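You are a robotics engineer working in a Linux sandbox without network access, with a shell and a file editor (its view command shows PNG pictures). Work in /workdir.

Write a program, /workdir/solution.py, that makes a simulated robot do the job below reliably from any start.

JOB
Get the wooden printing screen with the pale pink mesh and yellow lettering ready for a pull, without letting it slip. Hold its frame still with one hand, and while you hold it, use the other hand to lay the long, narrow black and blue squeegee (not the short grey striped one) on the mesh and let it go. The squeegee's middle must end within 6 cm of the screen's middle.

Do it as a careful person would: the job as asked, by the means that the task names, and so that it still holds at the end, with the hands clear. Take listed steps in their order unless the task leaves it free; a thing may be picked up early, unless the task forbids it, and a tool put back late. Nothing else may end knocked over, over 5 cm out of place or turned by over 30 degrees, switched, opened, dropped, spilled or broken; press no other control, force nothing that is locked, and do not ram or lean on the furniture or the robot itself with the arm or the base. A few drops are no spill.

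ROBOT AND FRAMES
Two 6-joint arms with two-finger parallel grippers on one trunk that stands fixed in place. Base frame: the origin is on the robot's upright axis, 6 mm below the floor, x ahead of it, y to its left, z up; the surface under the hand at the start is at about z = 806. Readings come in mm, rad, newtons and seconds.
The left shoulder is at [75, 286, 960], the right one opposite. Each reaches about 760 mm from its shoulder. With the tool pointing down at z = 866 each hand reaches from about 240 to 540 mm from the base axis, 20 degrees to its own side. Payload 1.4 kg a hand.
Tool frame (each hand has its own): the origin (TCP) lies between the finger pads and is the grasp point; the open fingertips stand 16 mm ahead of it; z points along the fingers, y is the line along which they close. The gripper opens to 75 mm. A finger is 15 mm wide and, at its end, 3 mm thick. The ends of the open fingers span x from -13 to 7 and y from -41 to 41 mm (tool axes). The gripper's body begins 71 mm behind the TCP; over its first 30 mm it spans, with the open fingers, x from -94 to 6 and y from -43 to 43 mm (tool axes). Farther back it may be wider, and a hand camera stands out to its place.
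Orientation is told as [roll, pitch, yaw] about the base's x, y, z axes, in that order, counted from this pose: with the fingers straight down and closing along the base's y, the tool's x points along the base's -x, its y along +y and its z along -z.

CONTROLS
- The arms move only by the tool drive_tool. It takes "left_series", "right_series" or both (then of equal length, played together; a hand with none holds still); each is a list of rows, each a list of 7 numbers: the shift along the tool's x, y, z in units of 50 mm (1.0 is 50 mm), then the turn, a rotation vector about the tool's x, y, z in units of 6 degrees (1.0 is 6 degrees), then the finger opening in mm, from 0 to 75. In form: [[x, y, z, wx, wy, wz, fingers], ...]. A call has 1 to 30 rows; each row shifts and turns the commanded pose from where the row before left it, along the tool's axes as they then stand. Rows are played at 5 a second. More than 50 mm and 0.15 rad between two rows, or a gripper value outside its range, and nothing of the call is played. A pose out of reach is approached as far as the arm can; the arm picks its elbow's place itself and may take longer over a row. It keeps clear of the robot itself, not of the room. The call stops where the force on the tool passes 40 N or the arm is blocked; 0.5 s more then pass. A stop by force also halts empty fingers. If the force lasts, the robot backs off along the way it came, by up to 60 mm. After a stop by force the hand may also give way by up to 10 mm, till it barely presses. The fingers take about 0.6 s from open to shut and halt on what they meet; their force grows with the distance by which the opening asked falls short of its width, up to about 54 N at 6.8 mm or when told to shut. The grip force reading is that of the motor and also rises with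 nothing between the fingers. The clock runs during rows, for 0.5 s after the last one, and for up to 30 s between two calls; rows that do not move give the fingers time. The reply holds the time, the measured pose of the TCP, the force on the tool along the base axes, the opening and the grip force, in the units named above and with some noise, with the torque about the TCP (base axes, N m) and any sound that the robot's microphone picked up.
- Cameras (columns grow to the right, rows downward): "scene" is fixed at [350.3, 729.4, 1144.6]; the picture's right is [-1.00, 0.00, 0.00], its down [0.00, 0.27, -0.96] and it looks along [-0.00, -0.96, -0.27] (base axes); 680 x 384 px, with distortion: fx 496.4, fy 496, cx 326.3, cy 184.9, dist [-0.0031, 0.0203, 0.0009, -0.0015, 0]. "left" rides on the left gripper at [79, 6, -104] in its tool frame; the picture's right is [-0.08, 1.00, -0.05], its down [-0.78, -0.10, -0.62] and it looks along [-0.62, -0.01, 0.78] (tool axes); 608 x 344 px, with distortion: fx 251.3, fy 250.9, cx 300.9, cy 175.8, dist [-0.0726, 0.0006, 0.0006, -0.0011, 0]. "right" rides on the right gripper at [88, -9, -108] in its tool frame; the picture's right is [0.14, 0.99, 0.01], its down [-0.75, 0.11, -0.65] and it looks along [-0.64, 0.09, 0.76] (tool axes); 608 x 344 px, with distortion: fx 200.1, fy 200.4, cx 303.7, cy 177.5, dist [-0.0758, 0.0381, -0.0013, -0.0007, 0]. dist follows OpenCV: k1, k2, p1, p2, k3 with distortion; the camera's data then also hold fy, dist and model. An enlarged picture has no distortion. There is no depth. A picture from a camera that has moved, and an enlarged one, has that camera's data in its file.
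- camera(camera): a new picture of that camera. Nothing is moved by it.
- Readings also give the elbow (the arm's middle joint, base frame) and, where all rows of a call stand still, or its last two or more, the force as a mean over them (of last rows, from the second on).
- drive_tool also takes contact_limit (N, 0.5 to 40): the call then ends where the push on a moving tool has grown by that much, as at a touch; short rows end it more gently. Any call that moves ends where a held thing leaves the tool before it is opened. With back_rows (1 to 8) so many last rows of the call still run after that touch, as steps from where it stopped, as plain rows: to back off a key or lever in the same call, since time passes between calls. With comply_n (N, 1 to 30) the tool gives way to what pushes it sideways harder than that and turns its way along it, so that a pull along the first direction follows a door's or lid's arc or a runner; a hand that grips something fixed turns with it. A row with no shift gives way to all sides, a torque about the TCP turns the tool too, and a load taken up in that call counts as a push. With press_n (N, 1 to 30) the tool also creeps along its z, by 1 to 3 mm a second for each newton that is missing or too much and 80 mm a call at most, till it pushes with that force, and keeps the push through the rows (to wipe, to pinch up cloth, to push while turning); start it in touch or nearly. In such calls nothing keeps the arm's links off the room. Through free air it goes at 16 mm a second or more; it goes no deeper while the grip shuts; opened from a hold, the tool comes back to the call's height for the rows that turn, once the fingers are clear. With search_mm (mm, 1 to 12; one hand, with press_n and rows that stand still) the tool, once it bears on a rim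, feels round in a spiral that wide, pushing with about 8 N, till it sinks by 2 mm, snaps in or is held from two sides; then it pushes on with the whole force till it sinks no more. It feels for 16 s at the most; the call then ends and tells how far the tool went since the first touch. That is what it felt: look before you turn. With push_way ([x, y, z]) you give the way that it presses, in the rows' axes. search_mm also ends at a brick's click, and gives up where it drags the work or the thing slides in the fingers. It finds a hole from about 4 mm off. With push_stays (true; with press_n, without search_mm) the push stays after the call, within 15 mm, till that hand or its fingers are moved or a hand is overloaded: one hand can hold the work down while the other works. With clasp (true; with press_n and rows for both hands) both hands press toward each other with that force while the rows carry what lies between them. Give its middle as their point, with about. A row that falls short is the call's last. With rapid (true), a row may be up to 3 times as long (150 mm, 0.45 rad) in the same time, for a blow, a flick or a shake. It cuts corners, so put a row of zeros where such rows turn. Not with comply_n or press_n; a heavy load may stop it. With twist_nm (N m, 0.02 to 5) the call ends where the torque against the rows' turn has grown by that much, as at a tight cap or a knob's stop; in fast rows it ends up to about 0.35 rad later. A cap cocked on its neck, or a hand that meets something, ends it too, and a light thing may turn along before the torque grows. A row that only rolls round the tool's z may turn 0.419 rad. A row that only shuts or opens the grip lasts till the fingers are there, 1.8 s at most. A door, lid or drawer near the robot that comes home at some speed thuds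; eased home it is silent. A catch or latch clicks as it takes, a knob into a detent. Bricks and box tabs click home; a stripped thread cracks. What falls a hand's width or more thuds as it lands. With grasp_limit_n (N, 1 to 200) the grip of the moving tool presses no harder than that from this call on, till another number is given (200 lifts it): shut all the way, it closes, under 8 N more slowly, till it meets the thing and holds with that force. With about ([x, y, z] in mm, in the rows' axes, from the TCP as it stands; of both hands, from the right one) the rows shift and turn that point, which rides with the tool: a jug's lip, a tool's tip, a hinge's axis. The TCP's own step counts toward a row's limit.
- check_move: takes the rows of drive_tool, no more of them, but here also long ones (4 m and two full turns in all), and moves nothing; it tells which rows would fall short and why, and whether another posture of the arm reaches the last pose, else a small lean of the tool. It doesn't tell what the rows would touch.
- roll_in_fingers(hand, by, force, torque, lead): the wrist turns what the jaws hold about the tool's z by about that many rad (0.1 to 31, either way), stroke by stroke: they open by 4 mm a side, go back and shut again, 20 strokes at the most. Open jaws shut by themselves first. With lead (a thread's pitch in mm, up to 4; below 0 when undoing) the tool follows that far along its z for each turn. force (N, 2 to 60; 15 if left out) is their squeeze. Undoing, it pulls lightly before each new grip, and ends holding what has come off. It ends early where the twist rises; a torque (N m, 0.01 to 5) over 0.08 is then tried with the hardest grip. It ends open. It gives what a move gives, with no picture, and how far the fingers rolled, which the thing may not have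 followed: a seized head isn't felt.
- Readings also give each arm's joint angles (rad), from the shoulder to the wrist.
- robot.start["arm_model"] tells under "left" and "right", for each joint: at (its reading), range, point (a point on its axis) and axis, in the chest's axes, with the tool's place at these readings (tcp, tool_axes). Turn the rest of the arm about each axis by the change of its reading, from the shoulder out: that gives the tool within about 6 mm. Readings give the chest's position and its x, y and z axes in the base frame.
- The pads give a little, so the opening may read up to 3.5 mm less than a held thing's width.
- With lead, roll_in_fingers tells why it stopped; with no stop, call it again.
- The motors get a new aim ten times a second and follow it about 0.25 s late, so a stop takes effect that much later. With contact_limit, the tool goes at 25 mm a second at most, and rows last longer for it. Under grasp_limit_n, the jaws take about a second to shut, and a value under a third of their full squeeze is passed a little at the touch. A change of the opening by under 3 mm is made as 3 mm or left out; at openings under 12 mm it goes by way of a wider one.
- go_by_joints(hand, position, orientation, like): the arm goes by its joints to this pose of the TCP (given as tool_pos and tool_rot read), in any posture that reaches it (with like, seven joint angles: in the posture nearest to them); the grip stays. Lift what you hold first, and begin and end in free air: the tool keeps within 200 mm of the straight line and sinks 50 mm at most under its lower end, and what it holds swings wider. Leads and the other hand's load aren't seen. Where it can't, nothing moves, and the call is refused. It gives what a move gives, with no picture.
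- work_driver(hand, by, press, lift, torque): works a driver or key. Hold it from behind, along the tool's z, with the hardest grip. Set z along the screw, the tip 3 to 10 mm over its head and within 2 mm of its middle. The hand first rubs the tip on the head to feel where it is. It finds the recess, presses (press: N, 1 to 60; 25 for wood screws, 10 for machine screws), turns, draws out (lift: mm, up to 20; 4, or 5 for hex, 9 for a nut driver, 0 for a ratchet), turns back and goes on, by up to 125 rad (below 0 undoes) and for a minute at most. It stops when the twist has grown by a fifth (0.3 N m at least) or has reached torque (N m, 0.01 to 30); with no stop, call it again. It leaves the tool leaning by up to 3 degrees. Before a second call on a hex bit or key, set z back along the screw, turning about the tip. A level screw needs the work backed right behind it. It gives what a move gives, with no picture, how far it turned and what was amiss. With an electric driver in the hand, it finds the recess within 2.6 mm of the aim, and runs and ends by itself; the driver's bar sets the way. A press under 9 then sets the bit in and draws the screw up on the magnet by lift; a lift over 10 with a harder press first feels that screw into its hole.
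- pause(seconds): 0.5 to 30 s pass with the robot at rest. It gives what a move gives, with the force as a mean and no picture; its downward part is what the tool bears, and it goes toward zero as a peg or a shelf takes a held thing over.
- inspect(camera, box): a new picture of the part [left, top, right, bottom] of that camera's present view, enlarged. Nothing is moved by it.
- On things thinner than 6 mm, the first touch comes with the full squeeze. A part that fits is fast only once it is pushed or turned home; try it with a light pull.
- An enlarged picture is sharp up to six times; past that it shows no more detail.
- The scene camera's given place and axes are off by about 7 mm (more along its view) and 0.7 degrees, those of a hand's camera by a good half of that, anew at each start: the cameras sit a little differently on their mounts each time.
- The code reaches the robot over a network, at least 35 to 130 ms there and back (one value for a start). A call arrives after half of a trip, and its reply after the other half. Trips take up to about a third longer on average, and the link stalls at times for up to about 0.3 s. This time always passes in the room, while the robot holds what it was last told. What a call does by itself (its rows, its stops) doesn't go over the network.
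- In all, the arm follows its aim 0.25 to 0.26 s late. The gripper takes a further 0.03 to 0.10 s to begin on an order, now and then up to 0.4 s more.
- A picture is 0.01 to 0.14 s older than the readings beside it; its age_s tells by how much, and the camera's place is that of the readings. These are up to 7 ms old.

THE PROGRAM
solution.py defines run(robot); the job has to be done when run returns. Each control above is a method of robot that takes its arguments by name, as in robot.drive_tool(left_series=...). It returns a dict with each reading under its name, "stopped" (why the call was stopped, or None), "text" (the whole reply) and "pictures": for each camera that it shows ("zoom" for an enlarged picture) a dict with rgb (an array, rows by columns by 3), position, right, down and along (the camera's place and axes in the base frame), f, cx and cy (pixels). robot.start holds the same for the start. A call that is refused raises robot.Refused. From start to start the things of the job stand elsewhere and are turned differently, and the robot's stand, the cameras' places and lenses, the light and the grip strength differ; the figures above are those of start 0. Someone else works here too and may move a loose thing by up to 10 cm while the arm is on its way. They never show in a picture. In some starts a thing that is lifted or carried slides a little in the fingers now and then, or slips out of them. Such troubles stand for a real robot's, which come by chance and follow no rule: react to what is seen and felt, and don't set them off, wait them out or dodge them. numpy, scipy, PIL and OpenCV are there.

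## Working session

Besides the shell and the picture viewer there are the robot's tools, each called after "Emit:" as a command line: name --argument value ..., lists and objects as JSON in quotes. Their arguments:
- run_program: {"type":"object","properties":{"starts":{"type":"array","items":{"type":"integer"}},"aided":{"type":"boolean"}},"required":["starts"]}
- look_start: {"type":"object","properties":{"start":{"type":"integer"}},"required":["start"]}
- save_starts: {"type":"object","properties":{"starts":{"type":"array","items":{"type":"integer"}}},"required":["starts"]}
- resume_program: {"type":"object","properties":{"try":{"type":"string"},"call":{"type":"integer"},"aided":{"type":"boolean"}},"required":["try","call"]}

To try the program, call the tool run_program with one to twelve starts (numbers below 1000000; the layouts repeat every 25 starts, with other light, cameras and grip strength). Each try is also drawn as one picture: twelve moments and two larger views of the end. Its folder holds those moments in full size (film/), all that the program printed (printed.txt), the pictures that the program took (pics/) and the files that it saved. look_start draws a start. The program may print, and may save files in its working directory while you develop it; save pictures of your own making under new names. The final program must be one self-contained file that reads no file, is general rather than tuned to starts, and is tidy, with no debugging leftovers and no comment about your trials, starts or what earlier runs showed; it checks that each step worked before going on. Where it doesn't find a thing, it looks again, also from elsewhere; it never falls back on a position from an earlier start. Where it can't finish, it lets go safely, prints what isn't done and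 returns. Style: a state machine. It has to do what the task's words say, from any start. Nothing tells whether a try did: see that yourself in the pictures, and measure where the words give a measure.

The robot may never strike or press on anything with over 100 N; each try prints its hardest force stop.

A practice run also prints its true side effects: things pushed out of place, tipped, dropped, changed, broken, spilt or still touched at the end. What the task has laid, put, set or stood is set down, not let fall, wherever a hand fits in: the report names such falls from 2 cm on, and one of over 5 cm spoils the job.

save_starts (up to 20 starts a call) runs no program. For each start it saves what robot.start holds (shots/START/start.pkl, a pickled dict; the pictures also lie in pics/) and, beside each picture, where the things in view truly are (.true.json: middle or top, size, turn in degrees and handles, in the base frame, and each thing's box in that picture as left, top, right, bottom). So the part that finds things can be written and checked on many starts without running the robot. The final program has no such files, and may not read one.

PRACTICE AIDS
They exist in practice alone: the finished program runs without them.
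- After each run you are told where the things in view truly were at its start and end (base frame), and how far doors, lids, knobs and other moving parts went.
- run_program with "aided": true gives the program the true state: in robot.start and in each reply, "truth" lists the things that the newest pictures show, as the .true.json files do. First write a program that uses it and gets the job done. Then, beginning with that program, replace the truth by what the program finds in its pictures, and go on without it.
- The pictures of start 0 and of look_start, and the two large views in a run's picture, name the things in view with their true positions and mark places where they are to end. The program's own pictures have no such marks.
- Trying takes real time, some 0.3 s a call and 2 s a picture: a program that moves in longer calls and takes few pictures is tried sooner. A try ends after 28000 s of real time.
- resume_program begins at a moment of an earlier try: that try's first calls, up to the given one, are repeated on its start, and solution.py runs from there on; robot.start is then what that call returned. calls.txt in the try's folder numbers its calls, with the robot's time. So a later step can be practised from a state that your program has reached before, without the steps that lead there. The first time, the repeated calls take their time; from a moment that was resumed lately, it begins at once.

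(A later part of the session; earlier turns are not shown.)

View /workdir/runs/020_start502/film.png

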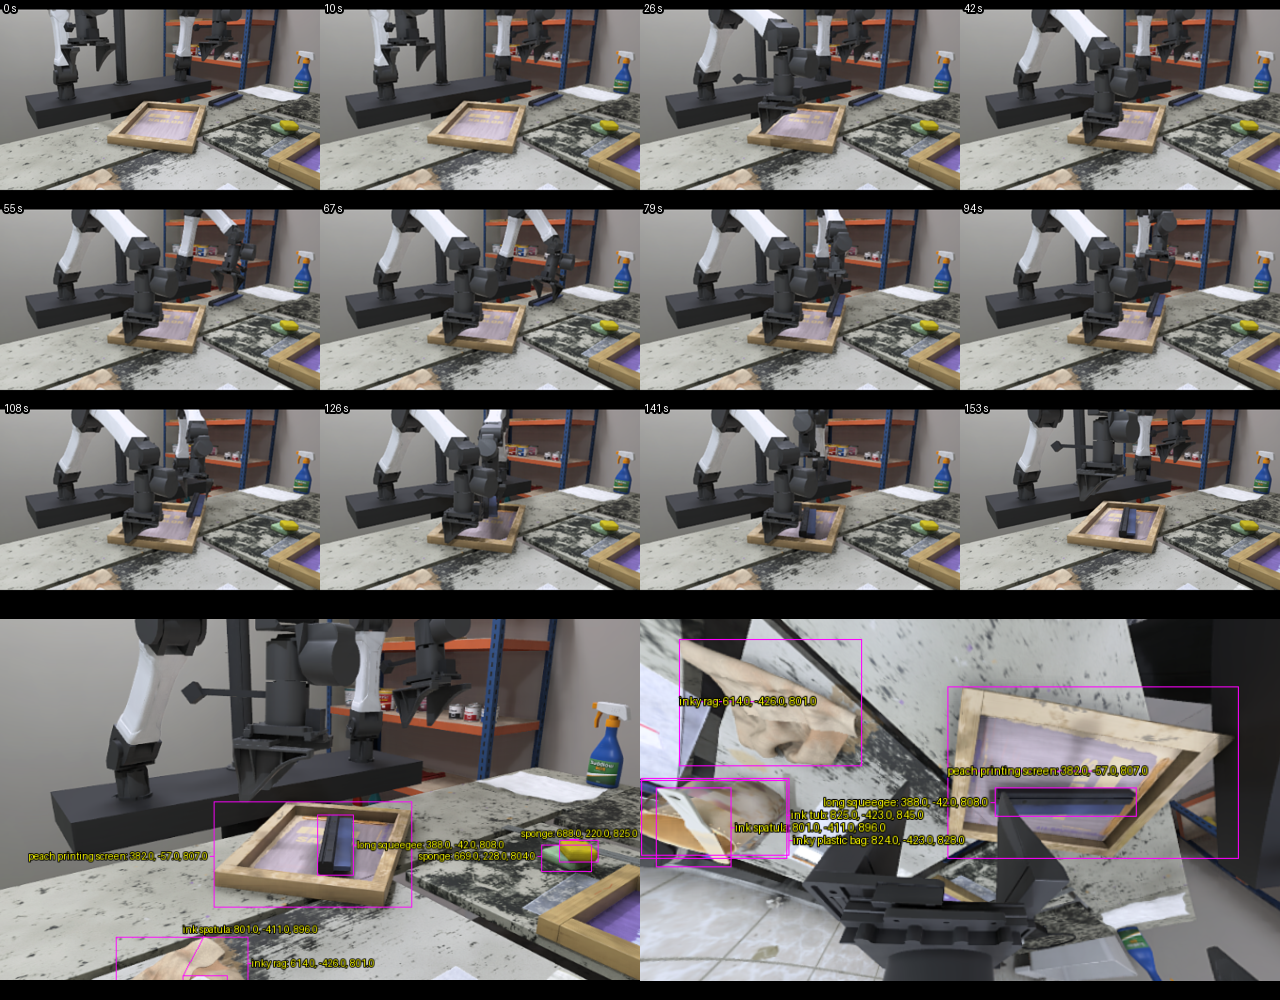

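```bash
cd /workdir && cat src/c_plan.py src/z_dev.py src/z_slip.py; ls runs/020_start502/film; cat runs/020_start502/trace.txt | head -150
```

```text
# ---------------------------------------------------------------- what the arms can reach

PINCH = np.array([-3.0, 0.0, 6.0])  # where the fingertips bear on a low thing, in tool axes
TIP_CORNERS = np.array(list(product((6.0, -9.0), (OPEN / 2, -OPEN / 2), (16.0,))))
LOOK_HEIGHT, HOVER_HEIGHT, CARRY_HEIGHT = 110.0, 42.0, 50.0  # over the pose of a grip or of laying down

Posture = namedtuple("Posture", "shoulder elbow knuckle wrist outward slack")


class Arm:
    """An arm's links: a turning base, three joints in one upright plane, then a sideways joint and a roll."""

    # Balls round the fingers and the gripper's body (tool axes), then the radii of all of the arm's balls.
    HAND_BALLS = np.array([[0, 36, 2], [0, -36, 2], [-16, 42, -35], [-16, -42, -35], [-30, 35, -68],
                           [-30, -35, -68], [-60, 0, -88], [-44, 0, -125], [-44, 0, -165]], float)
    RADII = np.array([14, 14, 26, 26, 40, 40, 42, 36, 36] + [22, 14] + [40, 44, 42, 42, 46, 52, 46], float)

    def __init__(self, model, chest, camera_place):
        points, axes = np.array(model["point"]) + chest, np.array(model["axis"])
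        tool = shift(np.array(model["tcp"]) + chest)
        tool[:3, :3] = np.transpose(model["tool_axes"])
        wrist = points[5] + axes[5] * dot(points[6] - points[5], axes[5])
        self.base = xyz(*points[0, :2], points[1, 2])
        self.shoulder_offset = length(points[1] - self.base)
        self.upper, self.fore = length(points[3] - points[1]), length(points[4] - points[3])
        self.link = length(wrist - points[4])
        self.wrist = carry(inverse(tool), [wrist])
        self.camera_place = camera_place
        bend = np.arccos(dot(unit(points[4] - points[3]), unit(wrist - points[4])))
        self.bend_range = np.array(model["range"][4]) + bend - model["at"][4]
        self.roll_limit = min(np.abs(model["range"][6]))
        self.skew = np.zeros(3)  # the turn from the tool's axes as they are read to where the camera shows them

    def as_read(self, tool):
        return turn_about(place_of(tool), -self.skew) @ tool

    def posture(self, tool):
        """The joints' places for tool poses. Slack is the room left to the limits, in mm or half degrees."""
        tool = self.as_read(tool)
        wrist, way = carry(tool, self.wrist)[..., 0, :], tool[..., :3, 2]
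        radial = unit((wrist - self.base) * (1, 1, 0))
        sideways = np.cross(UP, radial)
        link = unit(way - sideways * dot(way, sideways)[..., None])
        shoulder, knuckle = self.base + self.shoulder_offset * radial, wrist - self.link * link
        span, line = length(knuckle - shoulder), unit(knuckle - shoulder)
        along = (span ** 2 + self.upper ** 2 - self.fore ** 2) / (2 * span)
        above = np.sqrt(np.maximum(self.upper ** 2 - along ** 2, 0))
        elbow = shoulder + line * along[..., None] + np.cross(line, sideways) * above[..., None]
        fore, outward = unit(knuckle - elbow), np.cross(link, sideways)
        bend = np.arctan2(dot(np.cross(fore, link), sideways), dot(fore, link))
        roll = np.arccos(np.clip(-dot(tool[..., :3, 0], outward), -1, 1))
        angles = np.min([self.bend_range[1] - bend, bend - self.bend_range[0], self.roll_limit - roll], 0)
        slack = np.min([self.upper + self.fore - 6 - span, span - 150, angles / (0.5 * DEG)], 0)
        return Posture(shoulder, elbow, knuckle, wrist, outward, slack)

    def slack(self, tool, height=0.0):
        """The slack both at the tool poses and that much higher."""
        return np.minimum(self.posture(tool).slack, self.posture(raised(tool, height)).slack)

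    def heading(self, tool):
        """Where the hand faces, counted so that going from one value to another never passes the wrist's stops."""
        offset = place_of(tool) - self.base
        bearing = np.arctan2(offset[..., 1], offset[..., 0])
        return bearing + wrap(heading_of(tool @ DOWNWARD) - bearing)

    def balls(self, tool):
        """The centres of balls, of RADII, that cover the hand, its camera and the arm."""
        joints = self.posture(tool)
        hand = np.vstack([self.HAND_BALLS, self.camera_place, self.camera_place * (0.45, 1, 1.05)])
        links = [joints.wrist + 60 * joints.outward]
        links += [joints.knuckle + share * (joints.elbow - joints.knuckle) for share in np.linspace(0, 1, 5)]
        links += [(joints.elbow + joints.shoulder) / 2]
        return np.concatenate([carry(tool, hand), np.stack(links, -2)], -2)

    def within_reach(self, tool, slack):
        """The pose, drawn toward the shoulder as far as it takes to reach it."""
        inward = unit((self.base - self.posture(tool).wrist) * (1, 1, 0))
        options = shift(np.arange(0, 200, 2.0)[:, None] * inward) @ tool
        return options[np.argmax(np.minimum(self.posture(options).slack, slack))]

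    def viewpoint(self, target, other_balls, height=165.0):
        """A pose short of the target, clear of the other arm, from which the camera shows it ahead of the fingers."""
        x, y, _ = target - self.base
        back = np.arange(70, 331, 20.0)
        lean = np.arctan2(back, height) * 0.6 - 5 * DEG
        options = lying(target, np.arctan2(y, x)) @ shift(xyz(-back, 0, height)) @ turn(xyz(y=-lean)) @ DOWNWARD
        costs = back / 60 + shortfall(self.slack(options), 5, 30)
        return options[np.argmin(costs + shortfall(gap_to_arm(self.balls(options), self.RADII, other_balls), 20, 70))]


def gap_to_arm(centres, radii, arm_balls):
    apart = length(centres[..., :, None, :] - arm_balls)
    return (apart - radii[:, None] - Arm.RADII).min((-1, -2))


def gap_to_trunk(balls):
    """The gap to the beam that bears the arms."""
    beyond = np.maximum(balls[..., ::2] - (135, 870), 0)
    return (length(beyond) - Arm.RADII).min(-1)


def gap_to_bars(screen, points):
    """How far each point is from the frame's bars, seen from above."""
    local = carry(inverse(screen), points)
    return np.maximum(depth_within(FRAME_INNER, local), -depth_within(FRAME_OUTER, local))


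def shortfall(value, least, comfortable):
    """A cost that is 0 for a comfortable value, 4 for the least that will do, and UNUSABLE below that."""
    return 4 * (np.maximum(comfortable - value, 0) / (comfortable - least)) ** 2 + UNUSABLE * (value < least)


# ---------------------------------------------------------------- choosing the grips and the place

LAST_RESORT, UNUSABLE = 100.0, 1e4  # costs


def grid(*choices):
    return np.array(list(product(*choices)), float).T


def grip_on(along, flip, lean, roll, tip_height):
    """The tool's pose, in a long thing's own axes, for a grip across it that leans along it and rolls about it."""
    axes = turn(xyz(roll)) @ turn(xyz(z=flip * np.pi)) @ turn(xyz(y=-lean)) @ DOWNWARD @ shift(-PINCH)
    lowest = carry(axes, TIP_CORNERS)[..., 2].min(-1)
    return shift(xyz(along, 0, tip_height - lowest)) @ axes


def frame_holds(arm, screen):
    """Grips across the frame's bars, in the screen's axes, and their costs. A slight roll bears the far side down."""
    holds, costs = [], []
    for start, end, _ in zip(*sides((FRAME_OUTER + FRAME_INNER) / 2)):
        along, flip, lean = grid(np.arange(55, length(end - start) - 52, 28), (0, 1), np.array([0, 12, 24]) * DEG)
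        holds.append(lying(start, np.arctan2(*(end - start)[1::-1])) @ grip_on(along, flip, lean, -3 * DEG, 12.0))
        costs.append((lean / (22 * DEG)) ** 2)
    holds, costs = np.concatenate(holds), np.concatenate(costs)
    facing_the_middle = dot(holds[:, :3, 0], unit(place_of(holds)))
    tools = screen @ holds
    costs += 1 - facing_the_middle + shortfall(arm.slack(tools, HOVER_HEIGHT), 16, 40)
    return holds, costs + shortfall(gap_to_trunk(arm.balls(tools)), 15, 50)


def squeegee_grips(arm, squeegee, screen):
    """Grips across the squeegee where it lies, in its axes, and their costs."""
    leans, rolls = np.array([-15, 0, 12, 22, 32]) * DEG, np.arange(-10, 11, 5) * DEG
    along, flip, lean, roll = grid(np.arange(-90, 91, 15), (0, 1), leans, rolls)
    grips = grip_on(along, flip, lean, roll, 1.5)
    tools = squeegee @ grips
    fingers = carry(tools, xyz(*grid((-20, 6), (-44, 44)), 5))
    crowding = np.maximum(12 - gap_to_bars(screen, fingers).min(-1), 0)
    costs = (along / 20) ** 2 + ((lean - 6 * DEG) / (20 * DEG)) ** 2 + (crowding / 4) ** 2
    costs += (roll / (6 * DEG)) ** 2 + LAST_RESORT * ((np.abs(along) > 60) | (roll != 0))  # these hold it less well
    costs += shortfall(arm.slack(tools, HOVER_HEIGHT), 4, 36) + shortfall(gap_to_trunk(arm.balls(tools)), 15, 50)
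    best = cheapest(costs, 200)
    return grips[best], costs[best]


def squeegee_corners(pose):
    return carry(pose, xyz(*(grid((1, -1), (1, -1)).T * SQUEEGEE_HALF).T))


def lowest_point(pose):
    return squeegee_corners(pose)[..., 2].min(-1)


def room_on_mesh(spot):
    """The gap from the squeegee to the frame, for its pose in the screen's axes."""
    return depth_within(FRAME_INNER, squeegee_corners(spot)).min(-1)


def mesh_spots(arm, screen, pitches):
    """Poses to let the squeegee go in, in the screen's axes, and their costs: best in the middle and flat."""
    nearer = np.arctan2(*carry(inverse(screen), [arm.base])[0, 1::-1])
    offsets = [(0, 0)] + list(product((14, 28, 40), nearer + np.array([-70, -35, 0, 35, 70]) * DEG))
    skews, rolls = np.arange(-36, 37, 9) * DEG, np.arange(-20, 21, 5) * DEG
    index, flip, skew, pitch, roll = grid(range(len(offsets)), (0, 1), skews, pitches, rolls)
    offset, way = np.array(offsets)[index.astype(int)].T
    middle = xyz(offset * np.cos(way), offset * np.sin(way), 1 + SQUEEGEE_HALF @ np.abs(np.sin([pitch, roll])))
    spots = lying(middle, skew + flip * np.pi) @ turn(xyz(y=pitch)) @ turn(xyz(roll))
    costs = (offset / 18) ** 2 + (skew / (60 * DEG)) ** 2 + (pitch / (1.2 * DEG)) ** 2 + (roll / (4.5 * DEG)) ** 2
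    costs += shortfall(room_on_mesh(spots), 12, 36)
    return spots[costs < UNUSABLE], costs[costs < UNUSABLE]


def cheapest(costs, count):
    """The indices, per axis, of the cheapest usable entries."""
    order = np.argsort(costs, axis=None)[:count]
    return np.unravel_index(order[costs.flat[order] < UNUSABLE], costs.shape)


def only(pose):
    return pose[None], np.zeros(1)


Plan = namedtuple("Plan", "hold grip spot")


def best_plan(holder, layer, screen, squeegee, holds, grips, spots):
    """The cheapest hold, grip and spot that go together, or None. Each kind comes as (poses, costs)."""
    (holds, hold_costs), (grips, grip_costs), (spots, spot_costs) = holds, grips, spots
    taking, laying = squeegee @ grips, screen @ spots[:, None] @ grips
    camera_height = carry(laying, [layer.camera_place])[..., 0, 2] - place_of(screen)[2]
    costs = spot_costs[:, None] + grip_costs + 2 * shortfall(layer.slack(laying, CARRY_HEIGHT), 2, 32)
    costs += shortfall(camera_height - BAR_HEIGHT, 20, 32) + ((layer.heading(laying) - layer.heading(taking)) / 2) ** 4
    spot, grip = cheapest(costs, 300)
    hold, = cheapest(hold_costs, 60)
    if not len(spot) or not len(hold):
        return None
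    over = raised(laying[spot, grip], CARRY_HEIGHT)
    nearing = shift(0.3 * (place_of(squeegee) - place_of(screen)) * (1, 1, 0)) @ over
    tools = np.array([taking[grip], nearing, over, laying[spot, grip]])
    load = carry(tools @ inverse(grips[grip]), xyz(np.linspace(-1, 1, 5) * SQUEEGEE_HALF[0], 0, 10))
    centres, radii = np.concatenate([layer.balls(tools), load], -2), np.r_[Arm.RADII, np.zeros(5)]
    gaps = np.array([gap_to_arm(centres, radii, balls).min(0) for balls in holder.balls(screen @ holds[hold])])
    totals = hold_costs[hold, None] + costs[spot, grip] + shortfall(gaps, 12, 70)
    i, j = cheapest(totals, 1)
    return Plan(holds[hold[i[0]]], grips[grip[j[0]]], spots[spot[j[0]]]) if len(i) else None




# ---- development log
import pickle as _pk, time as _time
np.set_printoptions(precision=1, suppress=True, linewidth=170)
_run, _locate, _init = run, locate, View.__init__
_LOG, _ST = [], {'truth': {}, 'n': 0}
def _vinit(self, picture, gains, pose, pivot):
    _init(self, picture, gains, pose, pivot); self.src = (picture, gains)
View.__init__ = _vinit
def locate(shape, view, guess, spread, pivot):
    t = _time.process_time(); s = _locate(shape, view, guess, spread, pivot)
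    name = 'S' if shape is SCREEN else 'Q'
    tr = _ST['truth'].get('peach printing screen' if name == 'S' else 'long squeegee'); e = place_of(s.pose)
    if tr:
        T = lying(tr['centre'], (tr['yaw'] + 90 * (name == 'S')) * DEG)
        e = f"err {carry(s.pose, [[0, 0, tr['size'][2] / 2]])[0] - place_of(T)} {wrap(heading_of(s.pose) - heading_of(T)) / DEG:.1f} truetilt {tr['tilt']}"
    print(f"  L{len(_LOG)} {_ST['cam']} {name} sup {s.support:.2f} n {s.count:.0f} {e} tilt {np.cross(s.pose[:3, 2], UP)[:2] / DEG} t{_time.process_time() - t:.1f}")
    _LOG.append(dict(name=name, cam=_ST['cam'], src=view.src, pose=view.pose, vpivot=view.pivot, pivot=pivot, mask=np.packbits(np.isnan(view.measures[..., 0])), guess=guess,
                     spread=tuple(spread), res=tuple(s), truth=dict(_ST['truth']), read=_ST['read'], state=_ST.get('state')))
    return s
class _Rec:
    def __init__(self, r): self.r, self.start, self.Refused = r, r.start, r.Refused
    def __getattr__(self, k):
        def f(**a):
            r = getattr(self.r, k)(**a); _ST['n'] += 1
            for x in r.get('truth') or []:
                o = _ST['truth'].get(x['name'])
                if o and 'yaw' in x and 'yaw' in o and (o['centre'], o['yaw'], o['tilt']) != (x['centre'], x['yaw'], x['tilt']): print('  TRUE', x['name'][:5], x['centre'], x['yaw'], x['tilt'], x['foot_top_z'])
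                _ST['truth'][x['name']] = x
            if k in ('camera', 'inspect'): _ST['cam'] = a['camera']; _ST['read'] = {q: v for q, v in r.items() if q not in ('pictures', 'truth', 'text')}
            if 'clock' in r:
                tt = _ST['truth'].get('peach printing screen') or {}
                open('reads.txt', 'a').write(f"{_ST['n']} {k[:5]} {r['clock']} R {r.get('right_tool_pos')} {r.get('right_tool_rot')} F{r.get('right_contact_force')} w{r.get('right_grip_width')} g{r.get('right_gripper_force')} L {r.get('left_tool_pos')} w{r.get('left_grip_width')} S {tt.get('centre')} {tt.get('yaw')} {'*' if any(x['name'].startswith('peach') for x in r.get('truth') or []) else ''}\n")
            odd = [l for l in r['text'].split('\n') if not l.startswith(('left_', 'right_', 'clock', 'chest', 'left joints', 'right joints'))]
            if odd and k not in ('camera', 'inspect'): print(f"  #{_ST['n']}", ' | '.join(odd).replace('; the commanded pose now lies on the row\'s line, as far along as the tool got', '').replace('the force on the tool changed by as much as was asked', 'TOUCH')[:330])
            return r
        return f
def _trace(name):
    f = getattr(Job, name)
    def g(self):
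        _ST['state'] = name; print(f"{name} #{_ST['n']} t{self.robot.readings['clock']:.0f} w {self.layer.width} {self.holder.width}")
        r = f(self)
        if name == 'let_frame_go': print('  mount', [(len(h.mount_errors), np.median(h.mount_errors or [np.zeros(3)], 0), h.skew / DEG) for h in (self.layer, self.holder)])
        return r
    g.__name__ = name; setattr(Job, name, g)
_names = list(vars(Job))
for _n in _names[_names.index('find_screen'):_names.index('give_up') + 1]: _trace(_n)
_replan, _move, _touch, _inh = Job.replan, Hand.move, Hand.touch_down, Job.see_squeegee_in_hand
def _r(self):
    ok = _replan(self); p = self.plan
    if ok:
        T = self.screen @ p.spot @ p.grip
        print(f"  PLAN hold {place_of(p.hold)[:2].round()} h{self.holder.heading(self.screen @ p.hold) / DEG:.0f}| grip s{carry(p.grip,[PINCH])[0,0]:.0f} l{-np.arcsin(p.grip[2,0])/DEG:.0f} h{self.layer.heading(self.squeegee@p.grip)/DEG:.0f}->{self.layer.heading(T)/DEG:.0f}| off {place_of(p.spot)[:2]} skew {wrap(heading_of(p.spot),np.pi)/DEG:.0f} roll {tilt_of(p.spot)/DEG:.0f} room {room_on_mesh(p.spot):.0f} slack {self.layer.slack(T,45):.0f}")
    return ok
def _m(self, goal, *a, **k):
    d = place_of(goal) - place_of(self.pose); ok = _move(self, goal, *a, **k)
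    print('    mv', self.side[0], d, 'err', place_of(self.pose) - place_of(goal), rotation_of(self.pose @ inverse(goal)) / DEG, 'F', self.reading('contact_force')); return ok
def _t(self, *a, **k):
    p = place_of(self.pose); r = _touch(self, *a, **k); print('  touch', place_of(self.pose) - p, self.reading('contact_force')); return r
def _i(self, *a):
    g = self.plan.grip; r = _inh(self, *a); n = self.plan.grip
    print('  inhand pinch', carry(g, [PINCH])[0], '->', carry(n, [PINCH])[0], 'rot', rotation_of(g @ inverse(n)) / DEG); return r
Job.replan, Hand.move, Hand.touch_down, Job.see_squeegee_in_hand = _r, _m, _t, _i
_grip = Hand.grip
def _g(self, *a, **k):
    t = self.robot.readings['clock']; _grip(self, *a, **k); print('  grip', self.side[0], a, self.width, self.reading('gripper_force'), self.reading('contact_force'), 'z', self.height, f"{self.robot.readings['clock'] - t:.1f}s")
Hand.grip = _g
def run(robot):
    import sys
    _out = sys.stdout; sys.stdout = open('trace.txt', 'w')
    try: _run2(robot)
    finally:
        sys.stdout.close(); sys.stdout = _out
        t = open('trace.txt').read().strip().split('\n')
        print(len([l for l in t if l[0].islower()]), 'states;', ' '.join(l for l in t if l[0].isupper()))
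def _run2(robot):
    for x in robot.start.get('truth') or []: _ST['truth'][x['name']] = x
    try: _run(_Rec(robot))
    finally: _pk.dump(_LOG, open('log.pkl', 'wb'))


# ---- development: let the squeegee out of the fingers once, part way along the carry
_drive0 = Hand._drive
_SL = {'done': False}
def _d(self, rows, **o):
    if self.side == 'left' and _ST.get('state') == 'bring_over_mesh' and not _SL['done'] and len(rows) > 8:
        _SL['done'] = True
        rng = np.random.default_rng(int(abs(self.robot.robot.start['right_tool_pos'][0] * 1000 + self.robot.robot.start['left_tool_pos'][1] * 10)))
        k = max(1, int(len(rows) * rng.uniform(0.15, 0.85)))
        print('  SLIP after', k, 'of', len(rows))
        _drive0(self, rows[:k] + [[0] * 6 + [66]] * 3 + [[0] * 6 + [0]] * 2)
        return False
    return _drive0(self, rows, **o)
Hand._drive = _d
00_0s.png
01_10s.png
02_26s.png
03_42s.png
04_55s.png
05_67s.png
06_79s.png
07_94s.png
08_108s.png
09_126s.png
10_141s.png
11_153s.png
find_screen #0 t0 w 75.0 75.0
  L0 scene S sup 0.95 n 169 err [ 0.9 -3.7  6.3] 0.6 truetilt 0 tilt [-0.  -0.5] t7.0
find_squeegee #2 t1 w 75.0 75.0
    mv l [  8.2  -7.7 -11.7] err [-0.4  0.5 -1.5] [-0.1  0.5 -0.3] F [4.8, -0.3, 2.5]
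  L1 left S sup 0.92 n 149 err [-13.1  -4.1  -3.2] -2.0 truetilt 0 tilt [ 0.4 -1.3] t2.3
  L2 left Q sup 0.92 n 60 err [ 6.3  0.2 -6.6] -1.8 truetilt 0 tilt [-0.2 -1.9] t2.4
reach_for_frame #5 t11 w 75.0 75.0
  PLAN hold [-172.   70.] h40| grip s0 l22 h-83->-31| off [0. 0.] skew 18 roll 0 room 39 slack 69
    mv r [142.6  60.  -76. ] err [-3.1 -0.6  2.9] [ 0.2  0.  -0.6] F [-3.7, -1.5, -1.9]
  L3 right S sup 0.93 n 149 err [-4.1 -1.1 -1.3] -0.2 truetilt 0 tilt [ 0.6 -3.8] t2.3
    mv r [  1.6   3.9 -74.9] err [ 2.6 -1.1  1.8] [ 0.  -0.7  0.4] F [-4.1, -2.1, 0.0]
  L4 right S sup 0.94 n 125 err [ 3.6  0.4 -2.7] -0.3 truetilt 0 tilt [ 0.  -0.1] t3.0
    mv r [-3.9  1.  -1.4] err [ 1.3 -0.3 -0.6] [-0.1 -0.3  0.1] F [-2.9, -1.0, 1.3]
    mv r [ -1.3   0.3 -41.4] err [-0.   1.   1.4] [-0.1  0.1  0.2] F [0.6, 0.3, 1.1]
grip_frame #13 t33 w 75.0 75.0
  L5 right S sup 0.93 n 101 err [ 3.3  0.4 -2.4] -0.3 truetilt 0 tilt [-0.2  0. ] t2.4
  TRUE peach [384.0, -57.0, 807.0] 40.0 0 [794.0, 819.0]
  grip r (0,) 27.1 15.4 [-1.6, -0.6, 0.5] z 818.7 7.3s
  grip r (0,) 26.9 31.1 [-2.0, -0.3, 1.2] z 818.7 1.4s
reach_for_squeegee #17 t43 w 75.0 26.9
  PLAN hold [-172.   70.] h39| grip s0 l22 h-83->-32| off [0. 0.] skew 18 roll 0 room 39 slack 74
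    mv l [ 16.5 137.8 -82.5] err [-2.2 -1.4  3. ] [ 0.4 -0.5  0.3] F [-3.3, -2.1, -1.6]
  L6 left S sup 0.98 n 79 err [-11.5  -8.5  -8.2] -2.0 truetilt 0 tilt [-0.1  0.4] t1.9
  L7 left Q sup 0.99 n 46 err [ 1.  -3.3 -4.8] -1.9 truetilt 0 tilt [-0.5  0.7] t1.2
    mv l [-10.9  -2.4 -68.9] err [3.3 1.4 3.3] [ 0.4 -0.4  0.2] F [0.8, 0.5, 2.0]
    mv l [-3.3 -1.4 -3.3] err [ 0.2 -0.8 -1.6] [-0.2  0.2 -0.3] F [-0.1, -1.0, -0.2]
  L8 left S sup 0.84 n 40 err [-11.7 -15.9 -10.8] -2.1 truetilt 0 tilt [-0.1  0.1] t1.8
  L9 left Q sup 0.99 n 50 err [ 1.6 -5.3 -5.6] -1.9 truetilt 0 tilt [-0.6  1.2] t1.3
    mv l [  0.8  -0.6 -13.4] err [-1.7  0.7  0.2] [-0.1 -0.3 -0. ] F [0.6, 0.5, 0.8]
    mv l [  1.7  -0.7 -20.2] err [1.1 1.5 0.1] [-0.1 -0.1 -0. ] F [-0.2, -0.4, 0.9]
grip_squeegee #26 t63 w 75.0 26.9
  L10 left Q sup 0.99 n 48 err [ 1.9 -8.9 -5.4] -2.1 truetilt 0 tilt [-0.9  0.6] t0.7
  touch [ 0.2 -0.6 -4.9] [-1.0, 0.5, 5.5]
  TRUE long  [335.0, 354.0, 805.0] -81.0 0 [794.0, 816.0]
  grip l (0,) 51.7 52.4 [-0.9, 0.6, 5.4] z 810.2 1.6s
lift #30 t69 w 51.7 26.9
  TRUE long  [327.0, 352.0, 841.0] -81.0 2 [828.0, 853.0]
    mv l [ 0.  0. 50.] err [ -8.2  -2.3 -13.2] [-0.5  2.   0.4] F [-0.6, -0.9, -4.8]
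  TRUE long  [335.0, 355.0, 852.0] -81.0 0 [841.0, 863.0]
    mv l [ 8.2  2.3 13.2] err [ 0.   0.6 -2.2] [-0.   0.4 -0.2] F [0.4, -0.6, -5.1]
bring_over_mesh #32 t71 w 51.7 26.9
  TRUE long  [336.0, 355.0, 853.0] -81.0 0 [842.0, 864.0]
  L11 left Q sup 0.96 n 33 err [-338.4 -355.6 -845.3] 80.8 truetilt 0 tilt [-0.  -0.7] t0.5
  inhand pinch [-4.5  0.  14.1] -> [-2.2  0.6 17.4] rot [ 0.   0.7 -0.2]
  L12 left S sup 0.73 n 8 err [31.3 -1.4  3.7] -1.6 truetilt 0 tilt [0.4 2.4] t1.6
  PLAN hold [-172.   70.] h39| grip s-2 l23 h-83->-32| off [0. 0.] skew 18 roll 0 room 39 slack 78
  SLIP after 13 of 23
  TRUE long  [359.0, 128.0, 830.0] -51.0 3 [812.0, 848.0]
    mv l [  44.3 -408.5    5.8] err [-14.3 166.5   7.1] [  0.7  -1.2 -20.2] F [-2.9, 0.8, 0.9]
bring_over_mesh #35 t79 w 0.0 26.9
recover_squeegee #37 t80 w 0.0 26.9
    mv l [ 0.  0. 42.] err [ 0.5 -1.1 -7. ] [ 0.4  0.6 -0.1] F [0.0, 0.4, -2.9]
  grip l (75.0,) 75.0 0.2 [-0.5, 0.5, -2.6] z 908.0 1.8s
    mv l [-55.5  31.7  48.8] err [ 0.8 -2.9 -0. ] [-0.2 -0.1 -0.3] F [1.7, 0.5, -2.4]
  L13 left S sup 0.78 n 120 err [-7.3 -3.3 -3.7] -2.3 truetilt 0 tilt [ 0.  -0.9] t1.8
  L14 left Q sup 0.98 n 64 err [ 3.8 -2.6 -9.8] -3.1 truetilt 3 tilt [-1.  -1.4] t1.4
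  L15 left Q sup 0.98 n 64 err [ 3.6 -2.6 -8.9] -3.0 truetilt 3 tilt [-0.9 -2.4] t0.6
reach_for_squeegee #42 t87 w 75.0 26.9
  PLAN hold [-172.   70.] h39| grip s15 l22 h-54->-41| off [  5.4 -12.9] skew 9 roll 0 room 34 slack 63
    mv l [ 55.9 -23.9 -18.4] err [-3.6  2.7  5.7] [ 0.2 -0.2  0.5] F [-7.1, 2.0, -2.3]
  L16 left S sup 0.80 n 128 err [-1.4 -2.3 -3.8] -2.1 truetilt 0 tilt [0.4 0.4] t2.2
  L17 left Q sup 0.98 n 42 err [ 3.6 -0.5 -7.7] -2.7 truetilt 3 tilt [-1.9 -1.2] t1.5
  L18 left Q sup 0.99 n 43 err [ 6.3 -3.9 -6.3] -2.9 truetilt 3 tilt [-4.1 -2.5] t0.6
    mv l [  6.2  -4.3 -71.4] err [ 5.3 -2.6  4.1] [-1.  -0.4  0.1] F [0.4, 0.4, 2.0]
    mv l [-5.3  2.6 -4.1] err [-0.9  0.5 -1.7] [ 0.2  0.1 -0. ] F [1.9, -0.3, 1.9]
  L19 left S sup 0.69 n 89 err [-3.9 -3.6 -4.9] -2.2 truetilt 0 tilt [-0.1 -0.1] t1.7
  L20 left Q sup 0.98 n 46 err [ 3.7 -4.1 -4.8] -3.0 truetilt 3 tilt [-3.4 -1.8] t1.2
  L21 left Q sup 0.99 n 47 err [ 4.6 -5.3 -4.6] -3.1 truetilt 3 tilt [-4.5 -1.1] t0.6
    mv l [-1.  -1.9  3.5] err [-2.2  0.9 -6.5] [ 0.8  0.9 -0.2] F [3.4, 0.0, -2.3]
    mv l [ 2.2 -0.9  6.5] err [ 0.4  0.4 -0.4] [-0.  -0.1  0.2] F [6.2, -3.6, 0.4]
    mv l [ -0.4  -0.4 -13.6] err [ 2.  -1.2  6.6] [-0.6 -1.2  0.1] F [-3.0, 1.6, 0.9]
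    mv l [ -2.    1.2 -26.6] err [0.1 0.5 2.1] [-0.  -0.3 -0. ] F [1.7, -0.7, 1.9]
grip_squeegee #53 t112 w 75.0 26.9
  L22 left Q sup 0.76 n 31 err [ 0.9  1.7 -8.6] -3.6 truetilt 3 tilt [-1.1  0.4] t0.5
  L23 left Q sup 0.99 n 42 err [ 5.9 -6.2 -5.1] -3.0 truetilt 3 tilt [-3.7 -2.5] t0.6
    mv l [  0.2  -0.2 -13.1] err [ 0.3 -0.8  0.1] [ 0.1  0.3 -0.1] F [-2.3, 1.9, 1.7]
  TRUE peach [382.0, -58.0, 807.0] 40.0 0 [794.0, 819.0]
  TRUE long  [364.0, 132.0, 830.0] -51.0 3 [813.0, 848.0]
  grip l (0,) 52.1 52.8 [-0.9, 0.8, 1.1] z 829.1 1.7s
lift #57 t117 w 52.1 26.7
  TRUE peach [382.0, -57.0, 807.0] 40.0 0 [794.0, 819.0]
  TRUE long  [355.0, 136.0, 864.0] -52.0 6 [840.0, 887.0]
    mv l [ 0.  0. 50.] err [ -9.4   4.1 -16.3] [ 0.9  3.  -0.3] F [-0.5, 0.6, -6.5]
  TRUE long  [362.0, 130.0, 878.0] -52.0 3 [860.0, 895.0]
    mv l [ 9.4 -4.1 16.3] err [-1.3 -1.3 -2.1] [-0.1  0.8 -0.3] F [0.0, 0.4, -5.2]
bring_over_mesh #59 t119 w 51.9 26.7
  L24 left Q sup 0.95 n 29 err [-360.6 -130.4 -863.6] 52.0 truetilt 3 tilt [0.1 1. ] t0.6
  inhand pinch [16.2  0.  14.1] -> [14.8  0.4 10.5] rot [-0.1 -1.   0. ]
  L25 left S sup 0.88 n 59 err [-3.3 -4.2 -5.3] -2.0 truetilt 0 tilt [-0.1  0. ] t1.6
  PLAN hold [-172.   70.] h39| grip s15 l21 h-55->-41| off [  5.4 -12.9] skew 9 roll 0 room 34 slack 62
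  TRUE long  [389.0, -40.0, 866.0] -39.0 3 [851.0, 881.0]
    mv l [  27.8 -167.1  -19.3] err [ 0.9  0.5 12.4] [-0.7 -1.  -0.3] F [-4.3, 5.5, -3.6]
bring_over_mesh #62 t126 w 51.9 26.7
  L26 left Q sup 0.75 n 23 err [-391.2   40.1 -854.9] 39.1 truetilt 3 tilt [0.1 0.3] t0.5
  inhand pinch [14.8  0.4 10.5] -> [17.   0.3 10.3] rot [-0.1 -0.3  0.1]
  L27 left S sup 0.96 n 50 err [ 3.8 -1.7 -0.4] -2.1 truetilt 0 tilt [-0.1  0.1] t1.8
lay_down #64 t127 w 51.9 26.7
  TRUE long  [390.0, -42.0, 844.0] -40.0 2 [832.0, 856.0]
    mv l [ -0.7  -3.7 -24.3] err [1.5 1.1 1.4] [ 0.3 -0.1  1. ] F [-1.0, 1.1, -1.7]
  TRUE long  [392.0, -45.0, 830.0] -40.0 2 [817.0, 843.0]
    mv l [ -1.5  -1.1 -15.4] err [ 3.8 -3.3  1.9] [-0.2 -0.4  0.2] F [3.1, -2.9, -0.5]
  TRUE long  [388.0, -41.0, 815.0] -41.0 2 [803.0, 827.0]
    mv l [ -3.8   3.3 -13.9] err [-0.6  1.  -1.4] [ 0.3 -0.2 -0.2] F [0.3, 1.4, -0.6]
  TRUE long  [389.0, -41.0, 814.0] -41.0 2 [801.0, 826.0]
  touch [ 0.6 -0.1 -1.4] [2.1, -3.6, 3.3]
let_squeegee_go #68 t136 w 51.9 26.7
  TRUE long  [388.0, -42.0, 808.0] -41.0 0 [797.0, 819.0]
  grip l (75.0,) 75.0 0.0 [0.4, -0.1, 1.4] z 818.0 1.6s
    mv l [ 0.  0. 42.] err [ -2.5   3.  -17.8] [ 1.1  1.1 -0. ] F [1.4, -0.7, -2.9]
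    mv l [ 2.5 -3.  17.8] err [-0.9 -0.4  1.6] [-0.2  0.1 -0.2] F [3.1, -3.6, -1.3]
check_result #71 t140 w 75.0 26.7
    mv l [-66.2  51.   97.5] err [ 1.7 -0.5  2.9] [ 0.1 -0.1  0.2] F [-4.5, 4.4, -3.5]
  L28 left S sup 0.85 n 75 err [-0.3 -3.  -1. ] -2.2 truetilt 0 tilt [-0.1 -0.3] t1.8
  L29 left Q sup 0.99 n 61 err [ 0.5 -2.8 -3.8] -2.2 truetilt 0 tilt [0.1 0.4] t0.8
The squeegee's middle is 17 mm from the screen's.
let_frame_go #74 t142 w 75.0 26.7
    mv l [-10.3 227.8  37.6] err [-0.9 -2.4  0.4] [-0.8 -0.1 -0.9] F [1.8, -0.8, 0.2]
  grip r (75.0,) 75.0 0.0 [-1.3, -0.1, 1.0] z 819.1 1.8s
    mv r [  0.    0.  130.9] err [ -0.6  -0.2 -10. ] [-0.3  1.3  0.1] F [-0.1, -0.3, -3.1]
    mv r [ 0.6  0.2 10. ] err [ 2.3 -0.7  3.1] [ 0.2 -0.4 -0.1] F [9.4, 2.6, 1.2]
  mount [(9, array([-0.9, -1.1,  4.6]), array([ 0.3, -1.7,  0. ])), (2, array([ 0.5, -0.5, -3.5]), array([ 0.4, -3.8,  0. ]))]
Done: the squeegee lies in the middle of the mesh and both hands are clear.
```

```bash
cd /workdir && sed -n 1,104p src/a_geometry.py | head -30; grep -n "FRAME_OUTER\|FRAME_INNER\|BAR_HEIGHT" src/b_vision.py | head; python3 -c "
from PIL import Image
im=Image.open('runs/020_start502/film/11_153s.png'); print(im.size)
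im.resize((im.width*2,im.height*2),Image.LANCZOS).save('dev/o.png')
"; cat runs/020_start502/calls.txt | tail -5; ls runs/020_start502/pics | tail -5
```

```text
"""Hold a printing screen's frame with the right hand and lay the long squeegee on its mesh with the left.

Lengths are in mm and angles in radians. A pose is a 4 x 4 matrix in the base frame; most helpers
also take stacks of poses. A thing's own origin is the middle of its underside, with x along its length.
"""
from collections import Counter, namedtuple
from copy import copy
from itertools import product

import cv2
import numpy as np
from scipy.ndimage import gaussian_filter1d
from scipy.spatial.transform import Rotation

DEG = np.pi / 180
UP = np.array([0.0, 0.0, 1.0])
DOWNWARD = np.diag([-1.0, 1.0, -1.0, 1.0])  # the tool with its fingers straight down

TABLE_Z = 800.0  # nominal; the cameras and the fingertips find the real height
# The frame's corners, anticlockwise. It is a little wider at the end where the bead of ink lies.
FRAME_OUTER = np.array([[186.5, 135.5], [-184.0, 135.0], [-187.5, -118.0], [187.5, -136.0]])
FRAME_INNER = np.array([[160.0, 109.5], [-158.5, 109.5], [-161.0, -97.5], [160.0, -111.0]])
BARE_MESH = np.array([[137.0, 91.5], [-159.0, 105.5], [-159.5, -97.0], [140.0, -109.5]])  # free of glue and ink
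PRINT_BLOCKS = np.array([[[97.0, 77.0], [60.0, 79.5], [59.5, -3.0], [97.0, -4.5]],
                         [[95.0, -21.5], [59.0, -20.5], [59.0, -42.0], [95.0, -42.5]]])
BAR_HEIGHT, MESH_HEIGHT = 25.0, 2.0
SQUEEGEE_HALF = np.array([117.5, 26.0])
SQUEEGEE_HEIGHT = 21.5
OPEN = 75.0

46:    top = UP * BAR_HEIGHT
47:    edges = wall_edges(xyz(*FRAME_OUTER.T, 1), xyz(*FRAME_OUTER.T) + top, YELLOW, 22, creases=True)
48:    edges += wall_edges(xyz(*BARE_MESH.T, MESH_HEIGHT), xyz(*FRAME_INNER.T) + top, YELLOW, 22,
51:    for corners, sign in ((FRAME_OUTER, 1), (FRAME_INNER, -1)):
65:    bars = np.stack([*sides(FRAME_OUTER)[:2], *sides(FRAME_INNER)[:2]], 1)
(640, 400)
74 142.5 s camera
75 148.1 s drive_tool
76 149.9 s drive_tool
77 152.5 s drive_tool
78 153.3 s drive_tool
077_left.png
081_left.json
081_left.png
093_left.json
093_left.png
```

View /workdir/dev/o.png

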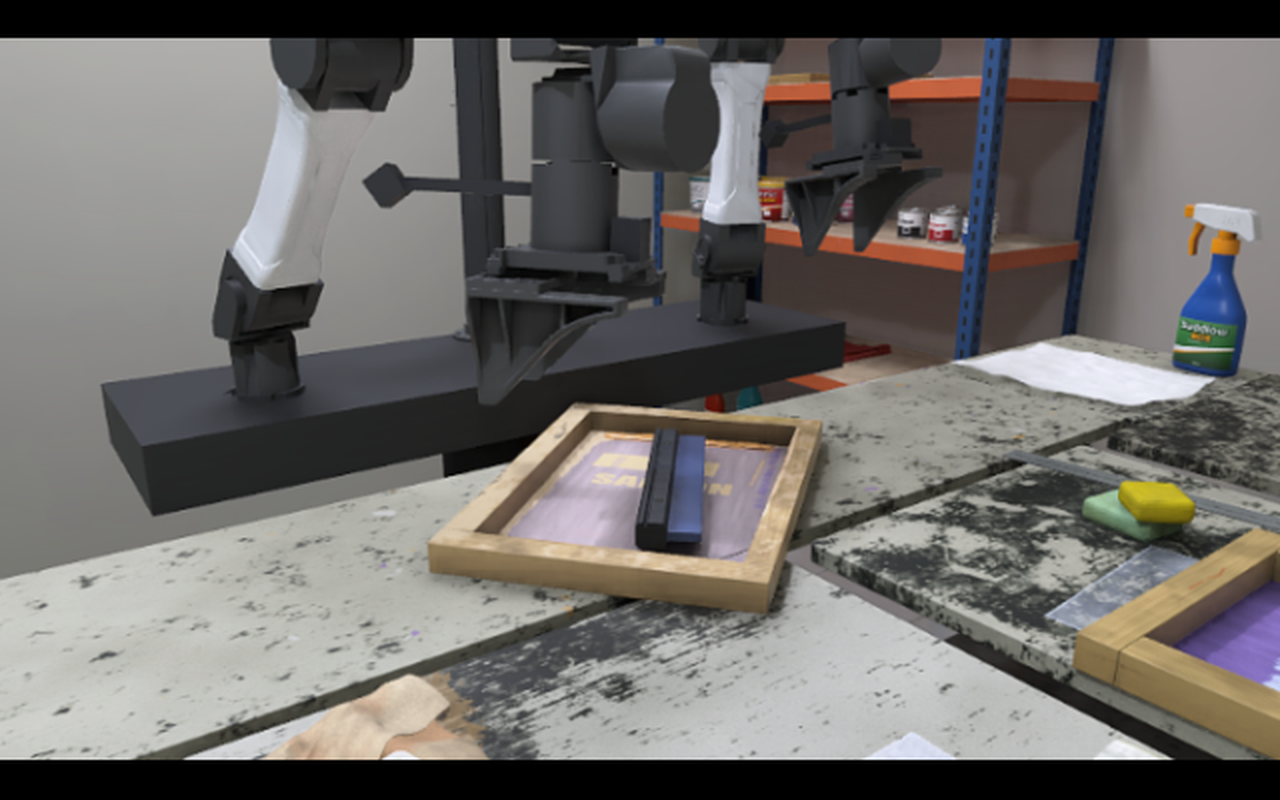

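```bash
cd /workdir && ls shots | head -80 | tr '\n' ' '; echo; ls shots/2 shots/2/pics; cat shots/2/pics/*scene.true.json | head -40; ls runs/020_start502/pics | head
```

```text
0 1 10 11 12 13 14 15 16 17 18 19 2 20 21 22 23 24 25 26 27 28 29 3 30 31 32 33 34 4 5 6 7 8 9 
shots/2:
pics
start.pkl

shots/2/pics:
000_left.json
000_left.png
000_left.true.json
000_right.json
000_right.png
000_right.true.json
000_scene.json
000_scene.png
000_scene.true.json
{"time_s": 0.0, "things": [{"name": "peach printing screen", "centre": [384.0, -58.0, 807.0], "size": [271.0, 375.0, 25.0], "yaw": 40.0, "tilt": 0, "foot_top_z": [794.0, 819.0], "box": [187, 198, 392, 273]}, {"name": "long squeegee", "centre": [334.0, 354.0, 805.0], "size": [235.0, 52.0, 22.0], "yaw": -81.0, "tilt": 0, "foot_top_z": [794.0, 816.0], "box": [422, 267, 575, 334]}, {"name": "inky rag", "centre": [614.0, -426.0, 801.0], "corners": [[708.0, -465.0, 795.0], [640.0, -359.0, 798.0], [533.0, -360.0, 797.0], [601.0, -516.0, 800.0]], "top_z": 819.0, "own_corners": [[639.0, -404.0, 795.0], [708.0, -465.0, 795.0], [653.0, -471.0, 796.0], [563.0, -345.0, 796.0]], "lies_open": 0.55, "box": [52, 204, 155, 238]}, {"name": "sponge", "centre": [669.0, 228.0, 804.0], "corners": [[701.0, 248.0, 807.0], [643.0, 257.0, 807.0], [636.0, 207.0, 807.0], [693.0, 199.0, 807.0]], "top_z": 814.0, "box": [267, 355, 319, 395]}, {"name": "sponge", "centre": [688.0, 220.0, 825.0], "corners": [[718.0, 220.0, 826.0], [688.0, 249.0, 822.0], [659.0, 219.0, 822.0], [689.0, 190.0, 827.0]], "top_z": 834.0, "box": [254, 356, 291, 392]}, {"name": "cotton test cloth", "centre": [382.0, 665.0, 795.0], "corners": [[504.0, 556.0, 797.0], [507.0, 776.0, 799.0], [247.0, 783.0, 795.0], [244.0, 563.0, 795.0]], "top_z": 799.0, "own_corners": [[247.0, 783.0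, 795.0], [244.0, 563.0, 795.0], [504.0, 556.0, 797.0], [507.0, 776.0, 799.0]], "lies_open": 1.0, "box": [601, 328, 713, 395]}]}000_left.json
000_left.png
000_right.json
000_right.png
000_scene.json
000_scene.png
002_scene.json
002_scene.png
006_left.json
006_left.png
```

```bash
cd /workdir && cat dev/dig.sh dev/sol.py dev/v.py; ls runs | wc -l; ls runs | tr '\n' ' '
```

```text
for r in "$@"; do echo "== $r: $(grep -E '^[a-z]' $r/trace.txt | awk '{print $1}' | sed 's/find_screen/fS/;s/find_squeegee/fQ/;s/reach_for_frame/rF/;s/grip_frame/gF/;s/reach_for_squeegee/rQ/;s/grip_squeegee/gQ/;s/bring_over_mesh/B/;s/lay_down/D/;s/let_squeegee_go/O/;s/check_result/C/;s/let_frame_go/E/' | tr '\n' ' ')"; grep -E '^  #' $r/trace.txt | cut -c1-200; done
from common import *
import time
for f in sorted(glob.glob('/workdir/src/[a-e]_*.py')): exec(compile(open(f).read(),f,'exec'))
def tposes(t):
    a=t['peach printing screen'];b=t['long squeegee']
    return lying([*a['centre'][:2],a['foot_top_z'][0]],(a['yaw']+90)*DEG),lying([*b['centre'][:2],b['foot_top_z'][0]],b['yaw']*DEG)
def toolpose(d,h):
    T=shift(d[h+'_tool_pos']);T[:3,:3]=Rot.from_euler('xyz',d[h+'_tool_rot']).as_matrix();return T@DOWNWARD
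def logview(e):
    v=View(*e['src'],e['pose'],e['vpivot']);h,w=v.measures.shape[:2]
    v.measures[np.unpackbits(e['mask'])[:h*w].reshape(h,w)>0]=np.nan;return v
def arms(d): return [Arm(d['arm_model'][h],np.array(d['chest position']),place_of(inverse(toolpose(d,h))@camera_pose(d['pictures'][h]))) for h in ('left','right')]
G=globals()
def Spread(*a): return spread_of(*a) if len(a)==4 else np.array(a)
def sub(p,*pairs):
    p='/workdir/src/'+p; s=open(p).read()
    for a,b in pairs:
        assert a in s,(p,a)
        s=s.replace(a,b)
    open(p,'w').write(s)
from sol import *
run=sys.argv[1]; L=pickle.load(open(f'/workdir/runs/{run}/log.pkl','rb'))
ims=[]
for i in map(int,sys.argv[2:]):
    e=L[i]; v=logview(e)
    ims.append(overlay(G,SCREEN if e['name']=='S' else SQUEEGEE,v,e['res'][0],e['src'][0]['rgb'],pad=60))
sheet(ims,n=2 if len(ims)>1 else 1,w=900 if len(ims)>1 else 1500,h=520 if len(ims)>1 else 860)
118
003_start5 004_start5 005_start0 005_start17 005_start3 006_start22 006_start3 006_start9 007_start9 008_start100 008_start101 008_start102 008_start104 008_start105 008_start106 008_start107 008_start108 008_start110 008_start111 008_start112 008_start113 009_start114 009_start115 009_start116 009_start117 009_start118 009_start119 009_start120 009_start121 009_start123 009_start124 010_start201 010_start204 010_start209 010_start215 010_start216 010_start218 010_start221 010_start224 011_start300 011_start302 011_start303 011_start305 011_start306 011_start307 011_start308 011_start310 011_start311 011_start312 011_start313 011_start314 012_start315 012_start316 012_start317 012_start319 012_start320 012_start321 012_start322 012_start323 012_start324 012_start336 012_start338 012_start344 013_start314 013_start344 014_start344 015_start344 015_start400 015_start401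 015_start402 015_start403 015_start404 015_start405 015_start406 016_start407 016_start408 016_start409 016_start410 016_start411 016_start412 016_start413 016_start414 016_start416 016_start417 016_start418 016_start419 017_start411 017_start415 017_start416 017_start420 017_start421 017_start422 017_start423 017_start424 017_start436 017_start440 017_start441 017_start444 018_start452 018_start453 018_start466 018_start469 018_start473 018_start474 019_start344 019_start469 019_start494 019_start519 019_start544 019_start569 020_start420 020_start436 020_start441 020_start444 020_start500 020_start501 020_start502 020_start503 
```

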